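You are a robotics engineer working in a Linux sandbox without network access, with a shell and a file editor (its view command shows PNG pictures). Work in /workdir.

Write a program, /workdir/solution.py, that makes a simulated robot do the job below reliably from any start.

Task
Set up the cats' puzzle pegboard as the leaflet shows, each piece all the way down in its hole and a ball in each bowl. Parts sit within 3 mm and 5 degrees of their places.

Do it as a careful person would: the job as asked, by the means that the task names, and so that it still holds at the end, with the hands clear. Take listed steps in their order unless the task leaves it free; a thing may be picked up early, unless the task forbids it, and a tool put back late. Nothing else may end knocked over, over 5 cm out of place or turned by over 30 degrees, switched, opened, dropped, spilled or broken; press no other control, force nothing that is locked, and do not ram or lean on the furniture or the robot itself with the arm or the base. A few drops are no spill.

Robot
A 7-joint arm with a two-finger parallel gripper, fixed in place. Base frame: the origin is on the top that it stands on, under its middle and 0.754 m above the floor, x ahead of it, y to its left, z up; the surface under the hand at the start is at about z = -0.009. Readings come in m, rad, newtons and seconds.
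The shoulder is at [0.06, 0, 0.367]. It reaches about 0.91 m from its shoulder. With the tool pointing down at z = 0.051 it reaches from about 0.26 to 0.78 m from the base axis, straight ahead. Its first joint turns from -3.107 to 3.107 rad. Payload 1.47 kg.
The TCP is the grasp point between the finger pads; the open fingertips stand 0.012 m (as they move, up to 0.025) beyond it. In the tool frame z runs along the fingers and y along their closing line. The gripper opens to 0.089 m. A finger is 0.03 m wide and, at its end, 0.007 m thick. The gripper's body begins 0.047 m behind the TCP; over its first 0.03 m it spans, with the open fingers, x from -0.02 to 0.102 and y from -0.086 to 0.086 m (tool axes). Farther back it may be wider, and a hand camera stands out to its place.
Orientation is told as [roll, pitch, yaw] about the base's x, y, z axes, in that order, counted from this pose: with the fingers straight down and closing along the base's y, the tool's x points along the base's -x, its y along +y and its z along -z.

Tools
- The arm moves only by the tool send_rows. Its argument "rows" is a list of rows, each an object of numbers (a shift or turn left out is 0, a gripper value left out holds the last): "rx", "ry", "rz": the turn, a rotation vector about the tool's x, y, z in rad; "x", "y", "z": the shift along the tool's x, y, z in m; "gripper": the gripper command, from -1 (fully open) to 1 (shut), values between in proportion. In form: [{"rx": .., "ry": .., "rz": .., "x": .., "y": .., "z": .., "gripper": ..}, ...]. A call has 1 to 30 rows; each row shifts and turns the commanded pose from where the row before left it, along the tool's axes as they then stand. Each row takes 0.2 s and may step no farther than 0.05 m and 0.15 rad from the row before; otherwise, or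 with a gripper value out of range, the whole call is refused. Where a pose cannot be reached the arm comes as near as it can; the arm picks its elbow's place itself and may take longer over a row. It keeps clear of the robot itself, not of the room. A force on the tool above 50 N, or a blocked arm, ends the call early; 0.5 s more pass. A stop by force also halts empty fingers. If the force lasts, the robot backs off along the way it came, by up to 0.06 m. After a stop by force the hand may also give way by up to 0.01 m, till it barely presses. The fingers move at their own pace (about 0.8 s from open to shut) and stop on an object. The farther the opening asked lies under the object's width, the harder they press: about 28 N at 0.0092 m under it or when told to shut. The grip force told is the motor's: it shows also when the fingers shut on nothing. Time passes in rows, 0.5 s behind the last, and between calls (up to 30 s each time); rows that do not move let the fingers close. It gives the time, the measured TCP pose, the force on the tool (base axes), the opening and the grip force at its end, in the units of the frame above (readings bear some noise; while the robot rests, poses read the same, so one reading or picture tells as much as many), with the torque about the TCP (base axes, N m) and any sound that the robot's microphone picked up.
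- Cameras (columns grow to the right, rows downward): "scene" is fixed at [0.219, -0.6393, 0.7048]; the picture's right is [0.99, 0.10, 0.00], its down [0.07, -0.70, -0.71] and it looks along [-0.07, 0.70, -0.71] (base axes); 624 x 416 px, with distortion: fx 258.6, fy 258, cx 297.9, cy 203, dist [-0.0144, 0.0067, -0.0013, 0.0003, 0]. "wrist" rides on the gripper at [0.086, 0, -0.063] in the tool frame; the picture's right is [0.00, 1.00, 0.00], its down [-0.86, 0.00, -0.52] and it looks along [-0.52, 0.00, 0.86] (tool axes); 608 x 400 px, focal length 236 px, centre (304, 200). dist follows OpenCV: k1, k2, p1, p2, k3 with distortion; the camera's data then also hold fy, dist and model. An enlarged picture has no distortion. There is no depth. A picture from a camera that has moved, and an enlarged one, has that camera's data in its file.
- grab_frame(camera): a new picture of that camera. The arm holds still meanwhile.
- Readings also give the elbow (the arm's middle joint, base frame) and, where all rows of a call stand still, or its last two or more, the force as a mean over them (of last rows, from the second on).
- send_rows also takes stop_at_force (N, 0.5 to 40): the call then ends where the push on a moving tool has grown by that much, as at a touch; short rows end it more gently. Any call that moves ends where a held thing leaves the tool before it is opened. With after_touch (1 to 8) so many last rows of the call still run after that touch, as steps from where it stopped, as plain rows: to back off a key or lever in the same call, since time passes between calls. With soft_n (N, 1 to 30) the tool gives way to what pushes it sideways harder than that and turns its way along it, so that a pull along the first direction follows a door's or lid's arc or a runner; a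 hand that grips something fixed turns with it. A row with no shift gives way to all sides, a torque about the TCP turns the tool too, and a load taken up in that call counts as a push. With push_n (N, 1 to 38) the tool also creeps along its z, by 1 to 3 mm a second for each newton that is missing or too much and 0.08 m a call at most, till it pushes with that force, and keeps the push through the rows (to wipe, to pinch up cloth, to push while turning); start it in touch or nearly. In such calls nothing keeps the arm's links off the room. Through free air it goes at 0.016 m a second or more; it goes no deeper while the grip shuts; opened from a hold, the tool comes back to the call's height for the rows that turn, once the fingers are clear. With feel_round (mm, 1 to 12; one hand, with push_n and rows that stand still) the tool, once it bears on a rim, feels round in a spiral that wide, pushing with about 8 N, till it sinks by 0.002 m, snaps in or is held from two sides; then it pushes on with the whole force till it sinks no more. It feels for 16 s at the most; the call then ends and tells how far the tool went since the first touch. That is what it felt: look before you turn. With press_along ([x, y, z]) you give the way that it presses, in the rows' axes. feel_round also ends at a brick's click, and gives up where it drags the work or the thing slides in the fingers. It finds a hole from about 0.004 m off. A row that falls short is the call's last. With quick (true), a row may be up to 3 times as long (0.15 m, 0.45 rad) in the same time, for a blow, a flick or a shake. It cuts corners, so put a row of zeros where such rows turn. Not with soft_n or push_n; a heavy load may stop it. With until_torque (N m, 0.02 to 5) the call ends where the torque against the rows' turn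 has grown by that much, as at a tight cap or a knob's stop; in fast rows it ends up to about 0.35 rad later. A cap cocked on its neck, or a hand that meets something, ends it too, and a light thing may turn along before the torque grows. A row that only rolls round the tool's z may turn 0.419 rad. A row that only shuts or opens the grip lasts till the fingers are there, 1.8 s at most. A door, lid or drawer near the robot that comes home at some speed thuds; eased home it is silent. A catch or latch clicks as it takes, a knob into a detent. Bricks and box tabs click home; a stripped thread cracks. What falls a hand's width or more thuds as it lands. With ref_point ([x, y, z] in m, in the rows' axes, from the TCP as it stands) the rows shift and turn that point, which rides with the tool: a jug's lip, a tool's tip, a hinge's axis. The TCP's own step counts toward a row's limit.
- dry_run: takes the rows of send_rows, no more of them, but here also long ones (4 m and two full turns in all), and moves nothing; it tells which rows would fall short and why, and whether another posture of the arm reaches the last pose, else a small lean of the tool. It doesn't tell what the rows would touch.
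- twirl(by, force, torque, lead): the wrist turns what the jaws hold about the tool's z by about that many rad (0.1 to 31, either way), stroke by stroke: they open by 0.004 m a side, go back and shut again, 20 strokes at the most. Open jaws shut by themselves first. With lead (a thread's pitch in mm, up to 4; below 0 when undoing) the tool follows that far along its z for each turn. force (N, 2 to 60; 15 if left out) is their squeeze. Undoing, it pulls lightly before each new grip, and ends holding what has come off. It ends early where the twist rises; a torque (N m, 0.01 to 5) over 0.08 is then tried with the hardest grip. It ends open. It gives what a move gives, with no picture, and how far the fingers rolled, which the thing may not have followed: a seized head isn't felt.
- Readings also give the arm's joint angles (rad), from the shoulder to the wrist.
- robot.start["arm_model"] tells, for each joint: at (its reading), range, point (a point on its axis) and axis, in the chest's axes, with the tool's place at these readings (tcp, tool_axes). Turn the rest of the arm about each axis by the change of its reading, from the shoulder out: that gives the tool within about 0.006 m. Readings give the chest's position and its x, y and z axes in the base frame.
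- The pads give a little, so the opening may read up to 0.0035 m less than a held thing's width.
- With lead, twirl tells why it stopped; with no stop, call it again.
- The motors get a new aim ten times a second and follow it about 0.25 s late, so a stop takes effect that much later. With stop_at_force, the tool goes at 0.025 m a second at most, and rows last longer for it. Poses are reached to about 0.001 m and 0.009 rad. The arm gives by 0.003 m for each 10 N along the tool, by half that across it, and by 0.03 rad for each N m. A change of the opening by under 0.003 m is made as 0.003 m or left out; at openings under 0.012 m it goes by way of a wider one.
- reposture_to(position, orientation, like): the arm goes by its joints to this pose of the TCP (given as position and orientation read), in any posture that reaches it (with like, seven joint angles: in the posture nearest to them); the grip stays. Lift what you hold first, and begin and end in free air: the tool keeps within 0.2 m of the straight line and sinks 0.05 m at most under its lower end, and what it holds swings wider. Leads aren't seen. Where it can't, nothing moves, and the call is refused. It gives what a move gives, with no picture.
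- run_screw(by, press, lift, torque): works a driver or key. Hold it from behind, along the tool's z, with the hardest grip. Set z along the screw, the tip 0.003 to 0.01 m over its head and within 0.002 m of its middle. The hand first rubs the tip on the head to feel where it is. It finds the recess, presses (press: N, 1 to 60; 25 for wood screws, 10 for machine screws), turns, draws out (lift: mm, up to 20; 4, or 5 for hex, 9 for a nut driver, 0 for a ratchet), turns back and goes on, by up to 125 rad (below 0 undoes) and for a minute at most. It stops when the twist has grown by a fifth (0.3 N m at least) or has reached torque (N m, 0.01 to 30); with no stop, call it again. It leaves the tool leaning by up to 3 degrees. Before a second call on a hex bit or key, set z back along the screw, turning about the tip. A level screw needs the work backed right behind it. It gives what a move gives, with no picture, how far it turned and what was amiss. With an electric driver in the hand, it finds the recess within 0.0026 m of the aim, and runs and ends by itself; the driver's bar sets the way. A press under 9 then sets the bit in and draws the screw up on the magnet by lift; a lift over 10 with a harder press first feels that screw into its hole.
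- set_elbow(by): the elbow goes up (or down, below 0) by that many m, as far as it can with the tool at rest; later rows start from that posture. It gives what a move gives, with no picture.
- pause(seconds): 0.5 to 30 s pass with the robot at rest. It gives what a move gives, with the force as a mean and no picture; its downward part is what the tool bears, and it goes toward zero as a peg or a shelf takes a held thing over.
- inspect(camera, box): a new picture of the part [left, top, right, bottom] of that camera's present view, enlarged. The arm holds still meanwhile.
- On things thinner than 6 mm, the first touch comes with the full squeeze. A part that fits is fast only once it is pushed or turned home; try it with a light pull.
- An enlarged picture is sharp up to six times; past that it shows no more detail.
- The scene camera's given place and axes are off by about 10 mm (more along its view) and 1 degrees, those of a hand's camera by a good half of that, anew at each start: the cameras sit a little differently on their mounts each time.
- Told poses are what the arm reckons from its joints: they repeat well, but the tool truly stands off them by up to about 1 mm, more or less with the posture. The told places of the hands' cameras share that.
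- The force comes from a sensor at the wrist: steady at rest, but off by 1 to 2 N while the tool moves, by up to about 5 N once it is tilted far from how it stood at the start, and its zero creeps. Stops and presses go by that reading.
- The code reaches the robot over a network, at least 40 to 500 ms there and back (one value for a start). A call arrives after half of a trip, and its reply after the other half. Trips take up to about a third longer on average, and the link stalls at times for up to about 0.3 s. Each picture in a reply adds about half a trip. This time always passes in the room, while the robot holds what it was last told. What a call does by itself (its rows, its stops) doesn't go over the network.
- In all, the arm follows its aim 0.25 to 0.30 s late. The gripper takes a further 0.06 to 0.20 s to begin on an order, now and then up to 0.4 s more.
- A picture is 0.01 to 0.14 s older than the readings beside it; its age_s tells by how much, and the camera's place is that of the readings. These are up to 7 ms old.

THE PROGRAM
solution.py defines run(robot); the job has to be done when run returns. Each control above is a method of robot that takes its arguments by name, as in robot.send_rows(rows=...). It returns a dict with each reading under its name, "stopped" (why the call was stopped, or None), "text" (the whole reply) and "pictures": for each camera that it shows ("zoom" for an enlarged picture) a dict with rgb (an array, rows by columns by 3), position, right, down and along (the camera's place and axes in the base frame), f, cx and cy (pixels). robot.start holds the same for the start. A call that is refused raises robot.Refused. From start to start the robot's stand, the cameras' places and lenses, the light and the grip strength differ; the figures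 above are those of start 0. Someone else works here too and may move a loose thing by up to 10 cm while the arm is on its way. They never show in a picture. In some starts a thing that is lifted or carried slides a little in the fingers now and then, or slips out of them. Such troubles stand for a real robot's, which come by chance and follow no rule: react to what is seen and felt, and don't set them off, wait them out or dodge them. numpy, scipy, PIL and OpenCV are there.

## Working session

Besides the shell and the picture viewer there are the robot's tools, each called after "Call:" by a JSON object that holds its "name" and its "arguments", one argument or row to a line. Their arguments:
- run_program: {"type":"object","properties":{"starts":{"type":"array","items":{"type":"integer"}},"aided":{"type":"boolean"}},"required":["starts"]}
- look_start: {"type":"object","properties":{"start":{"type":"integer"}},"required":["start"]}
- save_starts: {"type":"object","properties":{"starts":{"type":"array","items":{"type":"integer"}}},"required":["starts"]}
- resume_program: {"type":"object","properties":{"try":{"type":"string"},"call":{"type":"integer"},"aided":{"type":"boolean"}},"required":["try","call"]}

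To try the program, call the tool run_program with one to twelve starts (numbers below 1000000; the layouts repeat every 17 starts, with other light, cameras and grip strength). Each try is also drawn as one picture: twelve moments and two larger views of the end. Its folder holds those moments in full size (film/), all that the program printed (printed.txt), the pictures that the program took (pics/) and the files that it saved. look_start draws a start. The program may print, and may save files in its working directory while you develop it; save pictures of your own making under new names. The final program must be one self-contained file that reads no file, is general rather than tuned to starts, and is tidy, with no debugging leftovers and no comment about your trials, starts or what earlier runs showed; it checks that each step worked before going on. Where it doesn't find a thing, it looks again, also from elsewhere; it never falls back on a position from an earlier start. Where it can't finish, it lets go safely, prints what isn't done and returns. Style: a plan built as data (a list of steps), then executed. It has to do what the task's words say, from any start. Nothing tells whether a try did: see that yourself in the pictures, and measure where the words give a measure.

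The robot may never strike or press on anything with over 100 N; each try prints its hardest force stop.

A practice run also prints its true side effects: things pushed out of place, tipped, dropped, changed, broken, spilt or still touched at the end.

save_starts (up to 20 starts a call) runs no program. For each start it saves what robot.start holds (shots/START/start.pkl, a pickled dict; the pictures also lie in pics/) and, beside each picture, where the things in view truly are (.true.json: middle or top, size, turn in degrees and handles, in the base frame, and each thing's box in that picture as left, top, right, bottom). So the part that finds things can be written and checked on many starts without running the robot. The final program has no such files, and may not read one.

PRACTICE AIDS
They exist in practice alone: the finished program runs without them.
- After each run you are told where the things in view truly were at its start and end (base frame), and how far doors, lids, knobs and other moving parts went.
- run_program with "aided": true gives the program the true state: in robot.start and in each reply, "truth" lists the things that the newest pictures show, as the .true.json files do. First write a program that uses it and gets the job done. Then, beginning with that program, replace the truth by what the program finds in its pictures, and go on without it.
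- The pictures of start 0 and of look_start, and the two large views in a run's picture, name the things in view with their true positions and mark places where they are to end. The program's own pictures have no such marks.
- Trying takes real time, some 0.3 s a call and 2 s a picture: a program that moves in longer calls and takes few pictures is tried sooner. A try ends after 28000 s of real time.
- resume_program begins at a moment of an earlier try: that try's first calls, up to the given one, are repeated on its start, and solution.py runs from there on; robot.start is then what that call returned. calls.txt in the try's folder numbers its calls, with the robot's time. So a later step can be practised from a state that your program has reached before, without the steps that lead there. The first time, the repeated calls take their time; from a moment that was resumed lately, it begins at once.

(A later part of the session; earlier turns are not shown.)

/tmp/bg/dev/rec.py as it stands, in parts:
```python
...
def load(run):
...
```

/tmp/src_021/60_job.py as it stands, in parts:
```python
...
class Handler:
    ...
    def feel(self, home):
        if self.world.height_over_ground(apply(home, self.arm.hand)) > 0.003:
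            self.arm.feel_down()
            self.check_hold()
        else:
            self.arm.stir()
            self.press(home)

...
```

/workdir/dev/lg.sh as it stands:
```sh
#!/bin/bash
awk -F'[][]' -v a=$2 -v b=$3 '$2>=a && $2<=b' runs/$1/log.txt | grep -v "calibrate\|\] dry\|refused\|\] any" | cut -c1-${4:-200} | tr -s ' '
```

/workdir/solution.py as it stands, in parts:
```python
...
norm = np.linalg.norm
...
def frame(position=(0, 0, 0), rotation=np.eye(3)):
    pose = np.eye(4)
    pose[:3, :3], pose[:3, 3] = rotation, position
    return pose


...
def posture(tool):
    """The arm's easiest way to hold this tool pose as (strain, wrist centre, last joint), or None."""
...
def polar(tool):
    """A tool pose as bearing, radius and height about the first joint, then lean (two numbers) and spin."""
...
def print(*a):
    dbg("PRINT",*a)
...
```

```bash
cd /workdir && cat src/30_board.py src/40_pieces.py
```

```text
# ---------------------------------------------------------------- pictures

class View:
    """A picture with its camera. The correction is the camera's true place relative to the told one."""

    def __init__(self, picture, correction=np.zeros(6), tool=None, gap=None, white=None):
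        self.rgb = np.ascontiguousarray(picture["rgb"])
        self.f = picture["f"]
        self.centre = np.array([picture["cx"], picture["cy"]]) - 0.5
        if np.any(picture.get("dist", 0)):
            lens = np.array([[self.f, 0, self.centre[0]], [0, picture["fy"], self.centre[1]], [0, 0, 1]])
            self.rgb = cv2.undistort(self.rgb, lens, np.array(picture["dist"], float), None, self.matrix)
        axes = np.column_stack([picture[name] for name in ("right", "down", "along")])
        self.told = frame(picture["position"], Rotation.from_matrix(axes).as_matrix())
        self.pose = nudged(self.told, correction)
        self.shape = self.rgb.shape[:2]
        self.tool, self.gap, self.white = tool, gap, white
        self.tints = {}

    @property
    def matrix(self):
        return np.array([[self.f, 0, self.centre[0]], [0, self.f, self.centre[1]], [0, 0, 1]])

    def project(self, points, pose=None):
        pose = self.pose if pose is None else pose
        seen = (points - pose[:3, 3]) @ pose[:3, :3]
        return seen[..., :2] / np.maximum(seen[..., 2:], 0.005) * self.f + self.centre

    def on_level(self, pixels, z):
        """Where the rays through these pixels come down to a height."""
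        pixels = np.reshape(pixels, (-1, 2))
        rays = np.c_[(pixels - self.centre) / self.f, np.ones(len(pixels))] @ self.pose[:3, :3].T
        return self.pose[:3, 3] + rays * (z - self.pose[2, 3]) / np.minimum(rays[:, 2:], -1e-3)

    def contains(self, pixels, border=0):
        return np.all((pixels >= border) & (pixels <= np.array(self.shape[::-1]) - 1 - border), axis=-1)

    def colours_at(self, points):
        return sample(self.rgb.astype(np.float32), self.project(points))

    def scale_at(self, point):
        """Pixels per metre."""
        return self.f / max((point - self.pose[:3, 3]) @ self.pose[:3, 2], 0.02)

    @cached_property
    def hue_and_saturation(self):
        balanced = cv2.GaussianBlur((self.rgb / self.white).astype(np.float32), (0, 0), 0.8)
        hue, saturation, value = cv2.split(cv2.cvtColor(balanced, cv2.COLOR_RGB2HSV))
        return hue, saturation * value / (value + 0.02)

    @cached_property
    def slopes(self):
        """Products of the gradients (xx, xy, yy) of light and of colour, in units of what the picture's grain gives."""
        image = cv2.GaussianBlur(np.sqrt(self.rgb.astype(np.float32) + 10), (0, 0), 0.9)
        layers = []
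        for layer in (image, 16 * image / image.mean(axis=2, keepdims=True)):
            dx, dy = (cv2.Sobel(layer, -1, *order) for order in ((1, 0), (0, 1)))
            xx, xy, yy = (np.sum(a * b, axis=2) for a, b in ((dx, dx), (dx, dy), (dy, dy)))
            layers.append(np.dstack([xx, xy, yy]) / (np.percentile(xx + yy, 30) + 0.02))
        return np.dstack(layers)

    def tint(self, colour):
        """How well each pixel suits a colour, from 0 to 1."""
        if colour not in self.tints:
            hue, saturation = self.hue_and_saturation
            expected = colour.hue + colour.drift * np.clip((saturation - 0.55) / 0.1, 0, 1)
            in_hue = 1 - abs((hue - expected + 180) % 360 - 180) / colour.tolerance
            in_saturation = np.minimum(saturation - colour.palest, colour.deepest - saturation)
            self.tints[colour] = np.clip(0.5 + np.minimum(2 * in_hue, 8 * in_saturation), 0, 1)
        return self.tints[colour]

    def filled(self, colour):
        """The patches of a colour, with the glints and shadows inside them closed."""
        patches = cv2.morphologyEx(np.uint8(self.tint(colour) > 0.5), cv2.MORPH_CLOSE, disc(2))
        contours = cv2.findContours(patches, cv2.RETR_EXTERNAL, cv2.CHAIN_APPROX_SIMPLE)[0]
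        return cv2.drawContours(patches, contours, -1, 1, -1).astype(np.float32)

    def mask(self, parts, pose=np.eye(4), grow=0):
        """The pixels that convex parts at this pose cover."""
        mask = np.zeros(self.shape, np.uint8)
        for part in parts:
            points = apply(pose, part)
            if ((points - self.pose[:3, 3]) @ self.pose[:3, 2]).max() > 0.01:
                hull = cv2.convexHull(np.clip(self.project(points), -8000, 8000).astype(np.float32))
                cv2.fillConvexPoly(mask, np.round(hull * 4).astype(np.int32), 1, shift=2)
        return grown(mask, grow)


def sample(image, pixels):
    flat = np.clip(pixels, -9, 9999).reshape(-1, 2).T[::-1]
    layers = [map_coordinates(layer, flat, order=1, mode="nearest", output=np.float32)
              for layer in np.atleast_3d(image).transpose(2, 0, 1)]
    return np.stack(layers, axis=-1).reshape(pixels.shape[:-1] + image.shape[2:])


def disc(radius):
    return cv2.getStructuringElement(cv2.MORPH_ELLIPSE, (2 * int(radius) + 1,) * 2)


def grown(mask, radius):
    return cv2.dilate(mask.astype(np.uint8), disc(radius)) > 0


def dark_spots(rgb, radius):
    """Middles of dark spots on a bright ground, up to about this radius in pixels."""
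    grey = cv2.GaussianBlur(rgb[..., 1].astype(np.float32), (0, 0), 0.6)
    ground = cv2.morphologyEx(grey, cv2.MORPH_CLOSE, disc(radius))
    dark = (grey < 0.72 * ground) & (ground > 0.45 * np.percentile(grey, 98))
    _, _, stats, middles = cv2.connectedComponentsWithStats(dark.astype(np.uint8))
    width, height, area = stats[1:, 2:].T
    return middles[1:][(area >= 3) & (np.maximum(width, height) < 3 * radius) & (area > 0.4 * width * height)]


# ---------------------------------------------------------------- the board

def find_board(view, level):
    """Looks for the grid of holes at about this height; gives the board's pose and the holes seen."""
    spots = view.on_level(dark_spots(view.rgb, 2 + 0.009 * view.f / (view.pose[2, 3] - level)), level)[:, :2]
    spots = spots[norm(spots, axis=1) < 1.1]
    best, most = None, 0
    for spot in spots:
        offsets = spots - spot
        neighbours = offsets[abs(norm(offsets, axis=1) - PITCH) < 0.15 * PITCH]
        heading = np.exp(4j * np.arctan2(neighbours[:, 1], neighbours[:, 0])).sum()
        if abs(heading) < 2.7:
            continue
        cells = offsets @ turn(np.angle(heading) / 4 * Z)[:2, :2] / norm(neighbours, axis=1).mean()
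        for extent in (2.5, 4.5, 7.5, 7.5):
            on_grid = (norm(cells - np.round(cells), axis=1) < 0.17) & (abs(cells).max(axis=1) < extent)
            terms = np.c_[offsets, np.ones(len(spots))]
            cells = terms @ np.linalg.lstsq(terms[on_grid], np.round(cells[on_grid]), rcond=None)[0]
        if on_grid.sum() <= most:
            continue
        for grid in (np.round(cells[on_grid]), np.round(cells[on_grid]) @ [[0, 1], [-1, 0]]):
            for corner in itertools.product(range(1 - COLUMNS, 1), range(1 - ROWS, 1)):
                inside = np.all((grid >= corner) & (grid < np.add(corner, (COLUMNS, ROWS))), axis=1)
                count = len(np.unique(grid[inside] @ (ROWS, 1)))
                if count > most:
                    most, best = count, ((grid[inside] - corner - (3.5, 2)) * PITCH, spots[on_grid][inside])
    if most < 14:
        return None, 0
    model, seen = (points @ (1, 1j) for points in best)
    yaw = np.angle(np.sum((seen - seen.mean()) * np.conj(model - model.mean())))
    middle = seen.mean() - model.mean() * np.exp(1j * yaw)

    def purple(pose):
        band = box(np.linspace(-0.16, 0.16, 40), STRIPE_Y + np.linspace(-0.05, 0.01, 13), [0])
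        _, green, blue = view.colours_at(apply(pose, band)).T / board_colour(view, pose)[:, None]
        return np.sum((blue > 1.35 * green) & (blue > 0.25))

    return max((frame((middle.real, middle.imag, level), turn(a * Z)) for a in (yaw, yaw + np.pi)), key=purple), most


def board_colour(view, board):
    points = apply(board, HOLES + (PITCH / 2, PITCH / 2, 0))
    return np.maximum(np.median(view.colours_at(points[view.contains(view.project(points))]), axis=0), 1)


def measure_holes(view, board, tolerance):
    """Finds the rims of open holes near where they should be; gives their numbers and middles in pixels."""
    light = cv2.GaussianBlur((view.rgb.astype(np.float32) / 255).mean(axis=2) ** 1.5, (0, 0), 0.6)
    radius = 2 + 0.008 * view.f / max(view.pose[2, 3] - board[2, 3], 0.035)
    spots = view.on_level(dark_spots(view.rgb, radius), board[2, 3])
    angles, radii = np.arange(32) * np.pi / 16, np.arange(0.0025, 0.008, 0.0001)
    spokes = np.c_[np.cos(angles), np.sin(angles), np.zeros(32)]
    numbers, pixels = [], []
    for number, hole in enumerate(apply(board, HOLES) if len(spots) else []):
        middle = spots[np.argmin(norm(spots - hole, axis=1))].copy()
        if norm(middle - hole) > tolerance:
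            continue
        for _ in range(3):
            rays = view.project(middle + spokes[:, None] * radii[:, None])
            rise = np.maximum(np.diff(sample(light, rays), axis=1), 0)
            weight = np.maximum(rise - 0.5 * rise.max(axis=1, keepdims=True), 0) + 1e-9
            rim = weight @ (radii[1:] + radii[:-1]) / 2 / weight.sum(axis=1)
            circle = np.linalg.lstsq(spokes + Z, rim, rcond=None)[0]
            middle[:2] += circle[:2]
        if view.contains(rays).all() and np.std((spokes + Z) @ circle - rim) < 0.0003 and 0.004 < circle[2] < 0.006:
            numbers.append(number)
            pixels.append(view.project(middle))
    return np.array(numbers, int), np.reshape(pixels, (-1, 2))


def calibrate(views, board, correction):
    """Fits the hand camera's place and the board's pose to the holes in several views."""
    def board_at(x):
        return frame(x[6:9], turn(x[9] * Z))

    def errors(x):
        misses = [view.project(apply(board_at(x), HOLES[numbers]), nudged(view.told, x)) - pixels
                  for view, (numbers, pixels) in zip(views, holes)]
        return np.r_[np.vstack(misses).ravel(), x[:3] / 0.01, x[3:6] / 0.02]

    x = np.r_[correction, board[:3, 3], np.arctan2(board[1, 0], board[0, 0])]
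    for tolerance in (0.019, 0.004):
        for view in views:
            view.pose = nudged(view.told, x)
        holes = [measure_holes(view, board_at(x), tolerance) for view in views]
        x = least_squares(errors, x, x_scale=0.01, loss="soft_l1", f_scale=0.5).x
    for view in views:
        view.pose = nudged(view.told, x)
    dbg("calibrate", x.round(4), [len(n) for n, _ in holes], np.std(errors(x)).round(3))  #DBG
    return board_at(x), x[:6]


def board_as_seen(view, board):
    """The board's pose as it appears from this posture, which takes out the arm's own small errors."""
    numbers, pixels = measure_holes(view, board, 0.012)

    def errors(x):
        misses = view.project(apply(nudged(board, x), HOLES[numbers])) - pixels
        return np.r_[misses.ravel() / 0.3, x / (0.001, 0.001, 0.0005, 0.002, 0.002, 0.004)]

    dbg("holes", len(numbers)) if len(numbers) < 5 else 0  #DBG
    return nudged(board, least_squares(errors, np.zeros(6), x_scale=0.001, loss="soft_l1").x) if len(numbers) > 2 else board


def slid_to(board, pose):
    """The board's pose where it has slid on the mat as near to this pose as it can."""
    return frame((*pose[:2, 3], board[2, 3]), turn(np.arctan2(pose[1, 0], pose[0, 0]) * Z))


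def board_anew(view, board):
    """The board's pose in a view of all of it: as it was or slid a little, unless a new one fits clearly more holes."""
    slid = slid_to(board, board_as_seen(view, board))
    old = slid if norm(apply(slid, HOLES) - apply(board, HOLES), axis=1).max() > 0.0012 else board
    new, _ = find_board(view, board[2, 3])
    if new is None or len(measure_holes(view, new, 0.0025)[0]) < len(measure_holes(view, old, 0.0025)[0]) + 4:
        return old
    return slid_to(board, board_as_seen(view, new))


# ---------------------------------------------------------------- seeing the pieces

def behind(eye, points, solids):
    """Which points are hidden from the eye by these solids, each a pose and the faces of its convex parts."""
    nearer = points + 0.0015 * (eye - points) / norm(eye - points, axis=1, keepdims=True)
    covered = np.zeros(len(points), bool)
    for pose, parts in solids:
        start, ends = apply(inverse(pose), eye), apply(inverse(pose), nearer)
        for planes in parts:
            covered |= pierced(planes, start, ends)
    return covered


def hidden(view, points, others):
    """Which points lie behind the fingers, the robot's stand or other pieces."""
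    eye, middle = view.pose[:3, 3], points.mean(axis=0)
    spread = norm(points - middle, axis=1).max()
    solids = [(other.pose, other.kind.planes) for other in others
              if norm(np.cross(other.middle - eye, unit(middle - eye))) < other.kind.size + spread and not other.holds(middle)]
    robot = [(np.eye(4), [faces(box(*zip(PLATE_LOW, PLATE_HIGH)))]), (view.tool, finger_faces(round(view.gap / MM)))]
    return behind(eye, points, solids + robot)


def marks_along(view, line, pose, spacing):
    """Points of a line (in the piece's frame) evenly spaced in the picture, each with its normal there."""
    sides = np.diff(view.project(apply(pose, line)), axis=0)
    along = np.r_[0, np.cumsum(norm(sides, axis=1))]
    marks = np.arange(spacing / 2, min(along[-1], 3000), spacing)
    sides = sides[np.searchsorted(along, marks) - 1]
    return np.c_[np.transpose([np.interp(marks, along, axis) for axis in line.T]),
                 sides[:, ::-1] * (1, -1) / norm(sides, axis=1, keepdims=True)]


def model_edges(view, kind, pose):
    """Points on a piece's outline and creases, their normals in the picture, and which of them end its colour."""
    spacing = max(1.5, 0.0012 * view.scale_at(apply(pose, kind.middle)))

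    def inside(marks, parts, aside):
        pixels = view.project(apply(pose, marks[:, :3])) + np.multiply.outer(aside, marks[:, 3:])
        return sample(view.mask(parts, pose).astype(np.float32), pixels).min(axis=0) > 0.3

    def outline(parts, whole):
        rings = [part[cv2.convexHull(np.float32(view.project(apply(pose, part))), returnPoints=False).ravel()] for part in parts]
        marks = np.vstack([np.zeros((0, 5))] + [marks_along(view, np.r_[line, line[:1]], pose, spacing) for line in rings])
        return marks[~inside(marks, whole, [2])]

    painted, unpainted = outline(kind.painted, kind.painted), outline(kind.parts[len(kind.painted):], kind.parts)
    creases = np.vstack([np.zeros((0, 5))] + [marks_along(view, line, pose, spacing) for line in kind.creases])
    creases = creases[inside(creases, kind.parts, [-3, 3])]
    creases = creases[~behind(view.pose[:3, 3], apply(pose, creases[:, :3]), [(pose, kind.planes)])]
    marks = np.vstack([painted, unpainted, creases])
    return marks[:, :3], marks[:, 3:], np.arange(len(marks)) < len(painted)


class Edges:
    """The visible edge points of a piece at a pose, each with the edges that the picture shows within reach of it."""

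    def __init__(self, view, kind, pose, others, reach):
        self.view, self.scale = view, view.scale_at(apply(pose, kind.middle))
        points, normals, ends_colour = model_edges(view, kind, pose)
        pixels = view.project(apply(pose, points))
        shown = view.contains(pixels, 4)
        if shown.any():
            shown &= ~hidden(view, apply(pose, points), others)
        self.shown = shown.sum() / max(len(shown), 1)
        self.points, self.normals, self.pixels = points[shown], normals[shown], pixels[shown]
        self.offsets, self.clearness = self.search(kind.colour, ends_colour[shown], max(6, round(reach * self.scale)))

    def search(self, colour, ends_colour, reach):
        """The clearest edges that cross each normal squarely: how far off they lie, and how clear they are."""
        steps = np.arange(-reach - 3, reach + 4)
        lines = self.pixels[:, None] + steps[:, None] * self.normals[:, None]
        xx, xy, yy = sample(self.view.slopes, lines).reshape(-1, len(steps), 2, 3).transpose(3, 2, 0, 1)
        nx, ny = self.normals.T[..., None]
        across = np.maximum(xx * nx ** 2 + 2 * xy * nx * ny + yy * ny ** 2, 1e-6)
        square = np.maximum(across - 3 * (xx + yy - across), 0)[..., 3:-3]
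        before, here, after = np.log([across[..., 2:-4], across[..., 3:-3], across[..., 4:-2]])
        offsets = np.hstack(steps[3:-3] + np.clip((after - before) / np.maximum(4 * here - 2 * (before + after), 1e-6), -1, 1))
        tint = sample(self.view.tint(colour), lines)
        suits = np.where(ends_colour[:, None], 0.6 + 0.4 * (tint[:, :-6] - tint[:, 6:]), 0.6)
        clearness = np.hstack((here > before) * (here >= after) * square / (square + 15) * suits * [[[1.0]], [[0.5]]])
        best = np.argsort(-clearness * (1 - 0.3 * abs(offsets) / reach), axis=1)[:, :8]
        return np.take_along_axis(offsets, best, axis=1) / self.scale, np.take_along_axis(clearness, best, axis=1)

    def travel(self, pose):
        """How far each point goes along its normal when the piece takes this pose."""
        return np.sum((self.view.project(apply(pose, self.points)) - self.pixels) * self.normals, axis=1) / self.scale


def fit_outline(views, kind, pose, slack, others=(), about=None, reach=0.008):
    """Moves a piece onto its edges in the views. Slack is its play along and round the axes of `about`.

    Many guesses are drawn to the edges side by side, under a blur that shrinks; the best one is kept.
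    """
    about = frame(apply(pose, kind.middle)) if about is None else about
    slack = np.array(slack, float)

    def moved(x):
        return nudged(about, x * slack) @ inverse(about) @ pose

    x = np.zeros(6)
    for search, scatter in ((reach, 0.8), (reach / 2, 0.3), (0.0015, 0.05)):
        edges = [Edges(view, kind, moved(x), others, search) for view in views]
        offsets, clearness = np.vstack([each.offsets for each in edges]), np.vstack([each.clearness for each in edges])
        slope = np.vstack([np.transpose([each.travel(moved(x + 1e-3 * step)) / 1e-3 for step in np.eye(6)]) for each in edges])
        finest = max(0.00025, 0.6 / max(each.scale for each in edges))
        guesses = scatter * np.random.default_rng(0).normal(size=(24, 6)) * np.linspace(0, 1.5, 24)[:, None]
        for blur in np.geomspace(max(search / 5, finest), finest, 16):
            votes = clearness * np.exp(-0.5 * ((offsets - (guesses @ slope.T)[..., None]) / blur) ** 2)
            support = votes.sum(axis=2)
            scores = np.log1p(support / 0.15).sum(axis=1) - 2 * np.sum((x + guesses) ** 2, axis=1)
            weights = support / (support + 0.15) / (2 * blur) ** 2
            aims = np.sum(votes * offsets, axis=2) / (support + 1e-12)
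            stiffness = slope.T * weights[:, None] @ slope + np.eye(6)
            guesses = np.linalg.solve(stiffness, (weights * aims @ slope - x)[..., None])[..., 0]
        x = x + guesses[np.argmax(scores)]
    return moved(x)


def agreement(view, kind, pose, others=()):
    """The share of a piece's visible edges that the picture confirms, and the share that is visible."""
    edges = Edges(view, kind, pose, others, 0.001)
    confirmed = (edges.clearness > 0.15) & (abs(edges.offsets) < max(0.0005, 1.0 / edges.scale))
    return confirmed.any(axis=1).sum() / max(len(confirmed), 8), edges.shown


def cover(view, kind, pose, others=()):
    """The share of a piece's visible body that has its colour, and the share that is visible."""
    points = apply(pose, kind.core)
    pixels = view.project(points)
    shown = view.contains(pixels) & ~hidden(view, points, others)
    return sample(view.filled(kind.colour), pixels[shown]).sum() / max(shown.sum(), 1), shown.mean()


def best_overlap(view, kind, evidence, pixel, poses):
    """Slides a piece, lying in each of these poses, over the evidence near a pixel.

    Gives the best few poses, then others that differ clearly from them.
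    """
    found = []
    for pose in poses:
        middle = apply(pose, kind.middle)
        aim = view.on_level(pixel, middle[2])[0]
        mask = view.mask(kind.painted, shifted(pose, aim - middle))
        x, y, width, height = cv2.boundingRect(mask.astype(np.uint8))
        if width * height > 12:
            rim = int(kind.size * view.scale_at(aim)) + 2
            around = np.pad(evidence, rim)[y:y + height + 2 * rim, x:x + width + 2 * rim]
            scores = cv2.matchTemplate(around, np.float32(mask[y:y + height, x:x + width]), cv2.TM_CCORR)
            _, score, _, corner = cv2.minMaxLoc(scores)
            found.append((score, shifted(pose, view.on_level(pixel + corner - rim, middle[2])[0] - middle)))
    best = []
    for _, pose in sorted(found, key=score_of, reverse=True):
        if len(best) < 4 or all(apart(pose, other)[1] > 0.4 for other in best):
            best.append(pose)
    return best


def quality(view, kind, pose, others):
    """How sure it is that such a piece lies there, from 0 to 1."""
    match, shown = agreement(view, kind, pose, others)
    return match * min(1, cover(view, kind, pose, others)[0] / 0.7) * min(1, shown / 0.6)


def refit(views, kind, pose, world):
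    """Fits a resting piece in close views, from a rough pose."""
    slack = [0.006] * 3 + [0.15 * bool(kind.pegs)] * 2 + [0.15 * kind.is_long]
    return fit_outline(views, kind, pose, slack, world.solids(), about=pose @ frame(kind.middle))


def held_piece(close, kind, expected, others):
    """The pose of the piece between the fingers, in which it may have slid or turned."""
    closing = abs(close.tool[:3, 1] @ expected[:3, :3])
    slack = np.r_[0.004 - 0.003 * closing, (0.01 + 0.14 * closing + 0.09 * Z * (kind is RIB)) * bool(kind.pegs)]
    pads = close.tool @ frame(0.012 * Z)
    best = 0.6, expected
    for scope, angle in [(1, 0)] + [(2, angle) for angle in (0, 0.25, -0.25, 0.5, -0.5, 0.75, -0.75)]:
        guess = pads @ frame(rotation=turn(angle * Y)) @ inverse(pads) @ expected
        pose = fit_outline([close], kind, guess, scope * slack, others, guess @ frame(kind.middle), scope * 0.008)
        match, _ = agreement(close, kind, pose, others)
        dbg("sight", (apply(inverse(expected) @ pose, kind.middle) - kind.middle).round(4) / MM, np.degrees(turn_vector((inverse(expected) @ pose)[:3, :3])).round(1), round(match, 2), versus_truth(kind, pose))  #DBG
        best = max(best, (match, pose), key=score_of)
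        if match > 0.8:
            break
    return best[1]


def unexplained(view, kind, world):
    """A map of a kind's colour where no known piece accounts for it, and the pixels amid its patches."""
    evidence = 2 * view.filled(kind.colour) - 1
    for other in world.pieces:
        covered = view.mask(other.kind.painted, other.pose, grow=0.002 * view.scale_at(other.middle) * (other.kind is kind))
        evidence[covered] = 0 if other.kind is kind else np.maximum(evidence[covered], -0.3)
    evidence[view.mask(finger_parts(view.gap), view.tool, grow=2)] = 0
    _, _, stats, middles = cv2.connectedComponentsWithStats(np.uint8(evidence > 0))
    patches = []
    for area, pixel in zip(stats[1:, 4], middles[1:]):
        spot = view.on_level(pixel, world.mat + 0.02)[0]
        if 0.15 < area / (kind.size * view.scale_at(spot)) ** 2 < 12 and world.is_open_table(spot, view.pose[:3, 3]):
            patches.append(pixel)
    return evidence, sorted(patches, key=lambda pixel: norm(pixel - np.array(view.shape[::-1]) / 2))


def spun(pose, ground, count):
    return [frame(ground * Z, turn(2 * np.pi * k / count * Z)) @ pose for k in range(count)]


def standing_piece(view, kind, world, evidence, pixel):
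    """The pose of a piece that stands in its holder on the mat and explains a patch, or None."""
    standing = frame((BALL_RADIUS + MM) * Z * (kind is BALL))
    for pose in best_overlap(view, kind, evidence, pixel, spun(standing, world.mat, 36 if kind.is_long else 1))[:3]:
        pose = fit_outline([view], kind, pose, (0.005, 0.005, 0, 0, 0, 0.15 * kind.is_long), world.solids())
        if quality(view, kind, pose, world.solids()) > 0.8 and world.ground_under(pose[:3, 3]) == world.mat:
            return pose
    return None


def likely_poses(close, kind, world):
    """Poses in which a piece may explain the patch amid a close view, each after its quality, the best first."""
    evidence, patches = unexplained(close, kind, world)
    poses = []
    for pixel, attitude in itertools.product(patches[:1], kind.attitudes):
        ground = world.ground_under(close.on_level(pixel, world.mat + 0.03)[0])
        count = 24 if kind.is_long or abs(attitude[2, 2]) < 0.99 else 1
        poses += [refit([close], kind, pose, world)
                  for pose in best_overlap(close, kind, evidence, pixel, spun(attitude, ground, count))[:7]]
    fits = sorted(((quality(close, kind, pose, world.solids()), pose) for pose in poses), key=score_of, reverse=True)
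    dbg("any", kind.name, [(round(float(q), 2), round(float(p[2, 2]), 2)) for q, p in fits[:5]])  #DBG
    return [fit for fit in fits[:3] if score_of(fit) > 0.5]


def joint_fit(closes, kind, pose, world):
    """Fits a piece in views from several sides; gives its quality in each, the best first, and the pose."""
    pose, others = refit(closes, kind, pose, world), world.solids()
    trimmed = [fit_outline([close], kind, pose, (MM, MM, MM, 0, 0, 0), others, reach=0.003) for close in closes]
    return sorted((quality(close, kind, each, others) for close, each in zip(closes, trimmed)), reverse=True), pose
```

```bash
cd /workdir && cat dev/feelstat.py dev/simjob.py dev/check.py; ls runs | tail -30
```

```text
import pickle,glob,sys,re,numpy as np
from scipy.spatial.transform import Rotation as Ro
np.set_printoptions(suppress=True,precision=2,linewidth=200)
rows=[]
for run in [r for p in sys.argv[1:] for r in sorted(glob.glob(f'runs/{p}_*'))]:
    try: s,R=pickle.load(open(run+'/rec.pkl','rb'))
    except Exception: continue
    prev=s
    for i,(n,k,r) in enumerate(R):
        if n not in('send_rows','reposture_to','set_elbow') or not isinstance(r,dict): continue
        if k.get('feel_round'):
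            d=(np.array(r['position'])-prev['position'])*1e3; rot=(Ro.from_euler('xyz',r['orientation'])*Ro.from_euler('xyz',prev['orientation']).inv()).magnitude()
            rad=np.hypot(r['position'][0]-.06,r['position'][1])
            why=re.search(r'\(row \d+: ([^)]*)',r['text'])
            rows.append((np.hypot(*d[:2]),run[5:],i+1,k['feel_round'],round(rad,2),d.round(1),round(rot,3),round(r['finger_gap'],3),round(r['time_s']-prev['time_s']),np.array(prev['joint angles']),(np.array(r['joint angles'])-prev['joint angles'])[[0,2,4,6]],why[1][:90] if why else ''))
        prev=r
print(len(rows),'feels; with a shortfall',sum(bool(r[-1]) for r in rows), 'lateral pct',np.percentile([r[0] for r in rows],[50,75,90,95]))
for r in sorted(rows,key=lambda r:-r[0]-100*r[6])[:16]: print(*r[1:])
"""simjob.py slice z : the whole job on each known placement, by the planner alone"""
import os; os.environ['OPENBLAS_NUM_THREADS']='1'
import sys,time,pickle; sys.path[:0]=['.','dev']
import solution as S, kit, numpy as np, simtun
from simplan import first
class H:
    failed=[]; out=''; deliver='d'; slide='s'
    def choose(s,kind,moves):
        tr,nr=first(s.world,kind,moves,S.from_polar(0,.35,.25))
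        if nr: s.out+=f' ref{nr}'
        return tr
    def search(s): pass
    review=search
    def bring(s,tr,how):
        if tr.cost>.9 or how=='s': s.out+=f" {'SL-'*(how=='s')}{tr.piece.kind.name[:3]}:{tr.cost:.1f}@{np.degrees(np.arccos(-tr.pick.tool[2,2]*.999999)):.0f}"
        if how=='s': s.world.move_board(tr.drop.tool@S.inverse(tr.pick.tool)@s.world.board)
        else: tr.piece.pose=tr.seat; s.n+=1
def sim(name,b):
    t=time.time(); job=S.Job.__new__(S.Job); h=job.handler=job.lookout=H(); h.n=0; h.world=simtun.world(b); job.due=[]
    try:
        for step in S.build_plan(kit.places(S)): job.carry_out(step)
    except S.Setback as e: h.out+=f' FAIL {e}'
    print(name,f'{time.time()-t:.0f}s n{h.n} off{S.board_offset(b,h.world.board)*1e3:.1f}',h.out,flush=True)
if __name__=='__main__':
  for b,L in eval("pickle.load(open('tmp/variants.pkl','rb'))"+sys.argv[1]):
    b=b.copy(); b[2,3]=float(sys.argv[2]); sim(L[0][0],b)
"""check.py RUNPREFIX : end state of aided tries against the leaflet"""
import sys,glob,pickle,re,numpy as np
sys.path[:0]=['.','dev']
import solution as S, kit
def fit(T):
    A=[];B=[]
    for k in S.KINDS:
        m=[x+1j*y for kk,x,y in kit.kit(S) if kk is k]; o=[c for n,c in T if n==k.name]
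        if len(m)==len(o): A.append(np.mean(m)); B.append(np.mean([c[0]+1j*c[1] for c in o]))
    A=np.array(A);B=np.array(B); a=np.angle(np.sum((B-B.mean())*np.conj(A-A.mean()))); c=B.mean()-A.mean()*np.exp(1j*a)
    return S.frame((c.real,c.imag,0),S.turn(a*S.Z)),np.degrees(a)
def endfit(T):
    A=[];B=[]
    for k in S.KINDS[:-1]:
        m=[p.pose[0,3]+1j*p.pose[1,3] for p in kit.places(S) if p.kind is k]; o=[t[1] for t in T if t[0]==k.name]
        if len(m)==len(o): A.append(np.mean(m)); B.append(np.mean([c[0]+1j*c[1] for c in o]))
    A=np.array(A);B=np.array(B); a=np.angle(np.sum((B-B.mean())*np.conj(A-A.mean()))); c=B.mean()-A.mean()*np.exp(1j*a)
    return S.frame((c.real,c.imag,0),S.turn(a*S.Z)),np.degrees(a)
def judge(first,last):
    b0,y0=fit(first); board,yaw=endfit(last); bad=[]; worst=[0,0,0]
    for pl in kit.places(S):
        want=(board@pl.pose)[:3,3]; want[2]=np.median([c[2] for n,c in first if n==pl.kind.name])+(.019 if pl.kind is S.BALL else .0043)
        o=[(np.linalg.norm(np.array(c)-want),np.array(c)-want,y) for n,c,y in last if n==pl.kind.name]
        _,d,y=min(o,key=lambda t:t[0]) if o else (0,np.ones(3),0)
        dy=abs((y-yaw-np.degrees(np.arctan2(pl.pose[1,0],pl.pose[0,0]))+90)%180-90)*pl.kind.is_long
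        e=[np.hypot(*d[:2])*1e3,abs(d[2])*1e3,dy]
        if pl.kind is S.BALL: ok=e[0]<12 and e[1]<4
        else: ok=e[0]<3 and e[1]<1.3 and dy<5; worst=np.maximum(worst,e) if ok else worst
        if not ok: bad.append(f'{pl} {np.round(e,1)}')
    return ('OK ' if not bad else 'BAD')+f' board {S.norm((board-b0)[:3,3])*1e3:.1f}mm {yaw-y0:.1f}deg worst xy/z/deg {np.round(worst,1)} '+'; '.join(bad[:3])
if __name__=='__main__':
  for run in sorted(glob.glob(f'runs/{sys.argv[1]}_*'),key=lambda r:int(r.split('start')[1])):
    start,calls=pickle.load(open(run+'/rec.pkl','rb')); log=open(run+'/log.txt').read()
    n0=int(re.search(r'\[(\d+)\] gripped',log)[1]); first=[]; last=[]
    for i,r in enumerate([start]+[c[2] for c in calls]):
        if isinstance(r,dict) and r.get('pictures') and r.get('truth'):
            for t in r['truth']:
                if i<n0 and all(n!=t['name'] or np.linalg.norm(np.subtract(c,t['centre']))>.01 for n,c in first): first.append((t['name'],t['centre']))
            last=[(t['name'],t['centre'],t.get('yaw',0)) for t in r['truth']]
    n=int(run.split('start')[1])
    print(n,f'L{n%17}',judge(first,last),'calls',len(calls),'setbacks',log.count('PRINT The'),'transfers',log.count('] transfer'),'short',log.count('] short'))
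025_start176
025_start177
025_start182
025_start183
025_start184
025_start185
031_start314
032_start10
032_start171
032_start173
032_start2
032_start203
032_start208
032_start306
032_start314
032_start318
032_start362
032_start366
032_start9
033_start203
034_start171
034_start202
034_start203
034_start306
034_start314
034_start319
034_start356
034_start362
034_start366
034_start368
```

```bash
cd /workdir && cat > dev/feel2.py <<'EOF'
import pickle,glob,sys,re,numpy as np
sys.path[:0]=['.','dev']
import solution as S
from scipy.spatial.transform import Rotation as Ro
np.set_printoptions(suppress=True,precision=2,linewidth=200)
rows=[]
for run in [r for p in sys.argv[1:] for r in sorted(glob.glob(f'runs/{p}_*'))]:
    try: s,R=pickle.load(open(run+'/rec.pkl','rb'))
    except Exception: continue
    prev=s
    for i,(n,k,r) in enumerate(R):
        if n not in('send_rows','reposture_to','set_elbow') or not isinstance(r,dict): continue
        if k.get('feel_round'):
            d=(np.array(r['position'])-prev['position'])*1e3; rot=(Ro.from_euler('xyz',r['orientation'])*Ro.from_euler('xyz',prev['orientation']).inv()).magnitude()
            tool=S.frame(prev['position'],Ro.from_euler('xyz',prev['orientation']).as_matrix()@S.POINTING_DOWN)
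            p=S.polar(tool); h=S.posture(tool); j=np.array(prev['joint angles'])
            rows.append(dict(run=run[5:],i=i+1,lat=np.hypot(*d[:2]),dz=d[2],rot=rot,gap=r['finger_gap'],p=p,j=j,span=S.norm(h[1]-S.SHOULDER) if h else 0,strain=h[0] if h else 9,t=r['time_s']-prev['time_s'],text=r['text']))
        prev=r
pickle.dump(rows,open('tmp/feel.pkl','wb'))
print(len(rows))
for lo,hi in ((0,2.5),(2.5,2.8),(2.8,2.9),(2.9,3.0),(3.0,3.05),(3.05,3.1),(3.1,3.3)):
    for a,b in ((-2,-.4),(-.4,.2),(.2,.45),(.45,.7),(.7,3)):
        q=[r for r in rows if lo<=r['j'][3]<hi and a<=r['j'][5]<b]
        if q: print(f'j4 {lo}-{hi} j6 {a}..{b} n={len(q)} bad={sum(r["lat"]>5 or r["rot"]>.04 for r in q)} span {np.mean([r["span"] for r in q]):.3f} strain {np.mean([r["strain"] for r in q]):.2f} rad {np.mean([r["p"][1] for r in q]):.2f}')
EOF
export OMP_NUM_THREADS=1 OPENBLAS_NUM_THREADS=1; python dev/feel2.py 02 025 024 023 022 032 034; grep -c . runs/034_start366/log.txt; dev/lg.sh 034_start366 90 175 170
```

```text
349
j4 0-2.5 j6 -2..-0.4 n=8 bad=0 span 0.388 strain 0.07 rad 0.47
j4 0-2.5 j6 -0.4..0.2 n=7 bad=1 span 0.395 strain 0.02 rad 0.52
j4 0-2.5 j6 0.2..0.45 n=36 bad=0 span 0.383 strain 0.01 rad 0.46
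j4 0-2.5 j6 0.45..0.7 n=26 bad=0 span 0.433 strain 0.01 rad 0.50
j4 0-2.5 j6 0.7..3 n=15 bad=1 span 0.425 strain 0.14 rad 0.37
j4 2.5-2.8 j6 -2..-0.4 n=1 bad=0 span 0.283 strain 0.00 rad 0.43
j4 2.5-2.8 j6 -0.4..0.2 n=46 bad=0 span 0.255 strain 0.00 rad 0.32
j4 2.5-2.8 j6 0.2..0.45 n=38 bad=0 span 0.279 strain 0.00 rad 0.35
j4 2.5-2.8 j6 0.45..0.7 n=4 bad=0 span 0.242 strain 0.00 rad 0.31
j4 2.5-2.8 j6 0.7..3 n=4 bad=1 span 0.265 strain 0.10 rad 0.29
j4 2.8-2.9 j6 -0.4..0.2 n=26 bad=1 span 0.225 strain 0.04 rad 0.29
j4 2.8-2.9 j6 0.2..0.45 n=14 bad=1 span 0.223 strain 0.01 rad 0.26
j4 2.8-2.9 j6 0.45..0.7 n=1 bad=0 span 0.201 strain 0.00 rad 0.24
j4 2.8-2.9 j6 0.7..3 n=3 bad=1 span 0.238 strain 0.03 rad 0.24
j4 2.9-3.0 j6 -0.4..0.2 n=38 bad=0 span 0.199 strain 0.01 rad 0.26
j4 2.9-3.0 j6 0.2..0.45 n=10 bad=1 span 0.188 strain 0.02 rad 0.23
j4 2.9-3.0 j6 0.45..0.7 n=4 bad=0 span 0.187 strain 0.01 rad 0.20
j4 2.9-3.0 j6 0.7..3 n=3 bad=1 span 0.194 strain 0.16 rad 0.17
j4 3.0-3.05 j6 -0.4..0.2 n=8 bad=0 span 0.189 strain 0.01 rad 0.23
j4 3.0-3.05 j6 0.2..0.45 n=1 bad=1 span 0.174 strain 0.07 rad 0.19
j4 3.0-3.05 j6 0.45..0.7 n=2 bad=0 span 0.173 strain 0.01 rad 0.17
j4 3.05-3.1 j6 -0.4..0.2 n=19 bad=2 span 0.179 strain 0.01 rad 0.22
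j4 3.05-3.1 j6 0.2..0.45 n=9 bad=3 span 0.170 strain 0.08 rad 0.18
j4 3.05-3.1 j6 0.45..0.7 n=3 bad=0 span 0.164 strain 0.14 rad 0.18
j4 3.05-3.1 j6 0.7..3 n=1 bad=0 span 0.158 strain 0.27 rad 0.19
j4 3.1-3.3 j6 -0.4..0.2 n=5 bad=2 span 0.168 strain 0.08 rad 0.19
j4 3.1-3.3 j6 0.2..0.45 n=13 bad=6 span 0.149 strain 0.90 rad 0.18
j4 3.1-3.3 j6 0.45..0.7 n=3 bad=0 span 0.153 strain 0.48 rad 0.15
j4 3.1-3.3 j6 0.7..3 n=1 bad=0 span 0.145 strain 0.42 rad 0.14
263
[92] gripped 0.0185 0.0181 27.9 [ 0.07 -0.78 0.21] [-0.2 -0.1 0.7]
[93] haul [ 34.9 -23.4 0. ] [ 29.6 -19.8 0.4] [-5.5 4.4 -1.5] None
[94] haul [ 40.2 -27. 0. ] [ 34.9 -23.5 0.6] [-5.5 4.1 -0.9] None
[95] haul [ 40.1 -26.9 0. ] [ 34.8 -23.5 0.5] [-7. 4.4 3. ] None
[96] haul [ 34.8 -23.5 0. ] [ 34.5 -23.1 0.4] [-1.9 -1.9 0.8] None
[100] measure wavy rib 0.92 [-1.4 0.8 0. ] 0.019 h -0.1 | err [ 0.6 -0.3 -0.6] tilt 0/0
[100] rests [-0.4 0.2 0.1] board [-1.3 0.8 -0.2]
[104] board moved [-1.7 1.3 0. ] 0.026
[104] board off goal 2.5
[105] transfer arched tunnel cost [0. 0.01 0.05] pick [-1.25 0.33 0.06 0. 0. -0.91] drop [-0.71 0.19 0.06 0. 0. 1.66]
[110] measure arched tunnel 0.98 [ 0.2 -0.5 0. ] 0.001 h -1.0 | err [ 0.1 -1.1 0.6] tilt 0/0
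[113] gripped 0.0396 0.04 27.5 [ 0.16 -0.28 0.18] [ 0.6 -0. -0.2]
[119] sight [-0.7 0.8 -1.1] [ 0.2 1. -0.4] 0.99 | err [-0.3 -0.4 -0.3] tilt 1/0
[121] at [ 1. 0.2 12.5 0. ] [ 0.2 -0.3 -0.1]
[122] >> 210.8 ['the tool went since the first touch: [-0.0026, -0.0006, -0.0123]', 'stopped in row 3: it sank and bears again, or is held from two sides; the commanded p
[124] sight [1.3 1.5 6.4] [0.3 0.8 0.3] 0.44 | err [ 6.4 -3.1 -5.3] tilt 6/28
[124] sight [-1.1 2. 9.4] [-0.3 -5.4 0.3] 0.43 | err [ 4.8 -4.9 -2.3] tilt 8/28
[124] sight [-1. 1.9 8.2] [1.8 6.7 2.2] 0.42 | err [ 4.8 -4.8 -3.5] tilt 10/28
[124] sight [1.9 2.2 9.1] [0.3 9.3 0.1] 0.46 | err [ 6.3 -2.4 -2.5] tilt 11/28
[124] sight [-1.4 1.5 5.9] [ 1.5 -9.5 2.7] 0.42 | err [ 4.8 -5.3 -5.8] tilt 12/28
[124] sight [-13. 0.9 18.2] [ 1.2 48.5 0.8] 0.35 | err [ -0.8 -15.6 6.3] tilt 49/28
[124] sight [11.1 2. -2.9] [ 1.5 -49. 1.8] 0.31 | err [ 11.1 5.6 -14.5] tilt 50/28
[124] sight [-13.1 -0.2 21.9] [-0.2 62.8 1.7] 0.24 | err [ 0.3 -16.6 9.9] tilt 63/28
[125] turned in 0.092
[125] at [-4.5 2.4 -0.6 0. ] [ 3.3 -1.6 7.1]
[125] at [-4.5 2.4 -0.6 0. ] [ 3.3 -1.6 7.1]
[129] measure arched tunnel 0.57 [-6.9 -3.7 0.6] 0.208 h -6.9 | err [-13. 2.1 -2.4] tilt 12/90
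[129] forget arched tunnel [ 0.203 -0.122 0.035]
[129] rests [ 0.4 -0.3 0.1] board [-0.4 0.3 -0.1]
[147] found arched tunnel [0.91 0.89 0.83 0.81] | err [ 0.2 -0.3 -0.9] tilt 90/90
[148] transfer arched tunnel cost [3.02 0.03 1.05] pick [-0.8 0.22 0.06 -0. 0.01 -2.13] drop [-0.91 0.38 0.05 0.88 0.27 -0.44]
[154] measure arched tunnel 0.94 [-0.3 -0.8 0.2] 0.024 h -2.3 | err [-0. -1. 0.6] tilt 90/90
[156] gripped 0.0115 0.0112 27.6 [ 0.44 -0.43 0.17] [0.2 0.6 0.3]
[161] sight [-1.3 1.3 0.7] [-0.6 -0.6 0.2] 0.94 | err [0.3 1.6 0.4] tilt 38/38
[161] holes 1
[167] measure arched tunnel 0.94 [ 0.5 -6. 0.1] 0.043 h -2.0 | err [-0.7 -3.9 1.9] tilt 35/35
[167] holes 0
[168] transfer arched tunnel cost [0.12 0.43 0.15] pick [-0.87 0.35 0.06 -0.58 -0.15 0.27] drop [-0.71 0.19 0.07 0. 0. 1.66]
[173] measure arched tunnel 0.98 [ 1.2 3.8 -0.2] 0.016 h -1.7 | err [0.7 0.1 1.5] tilt 35/35
```

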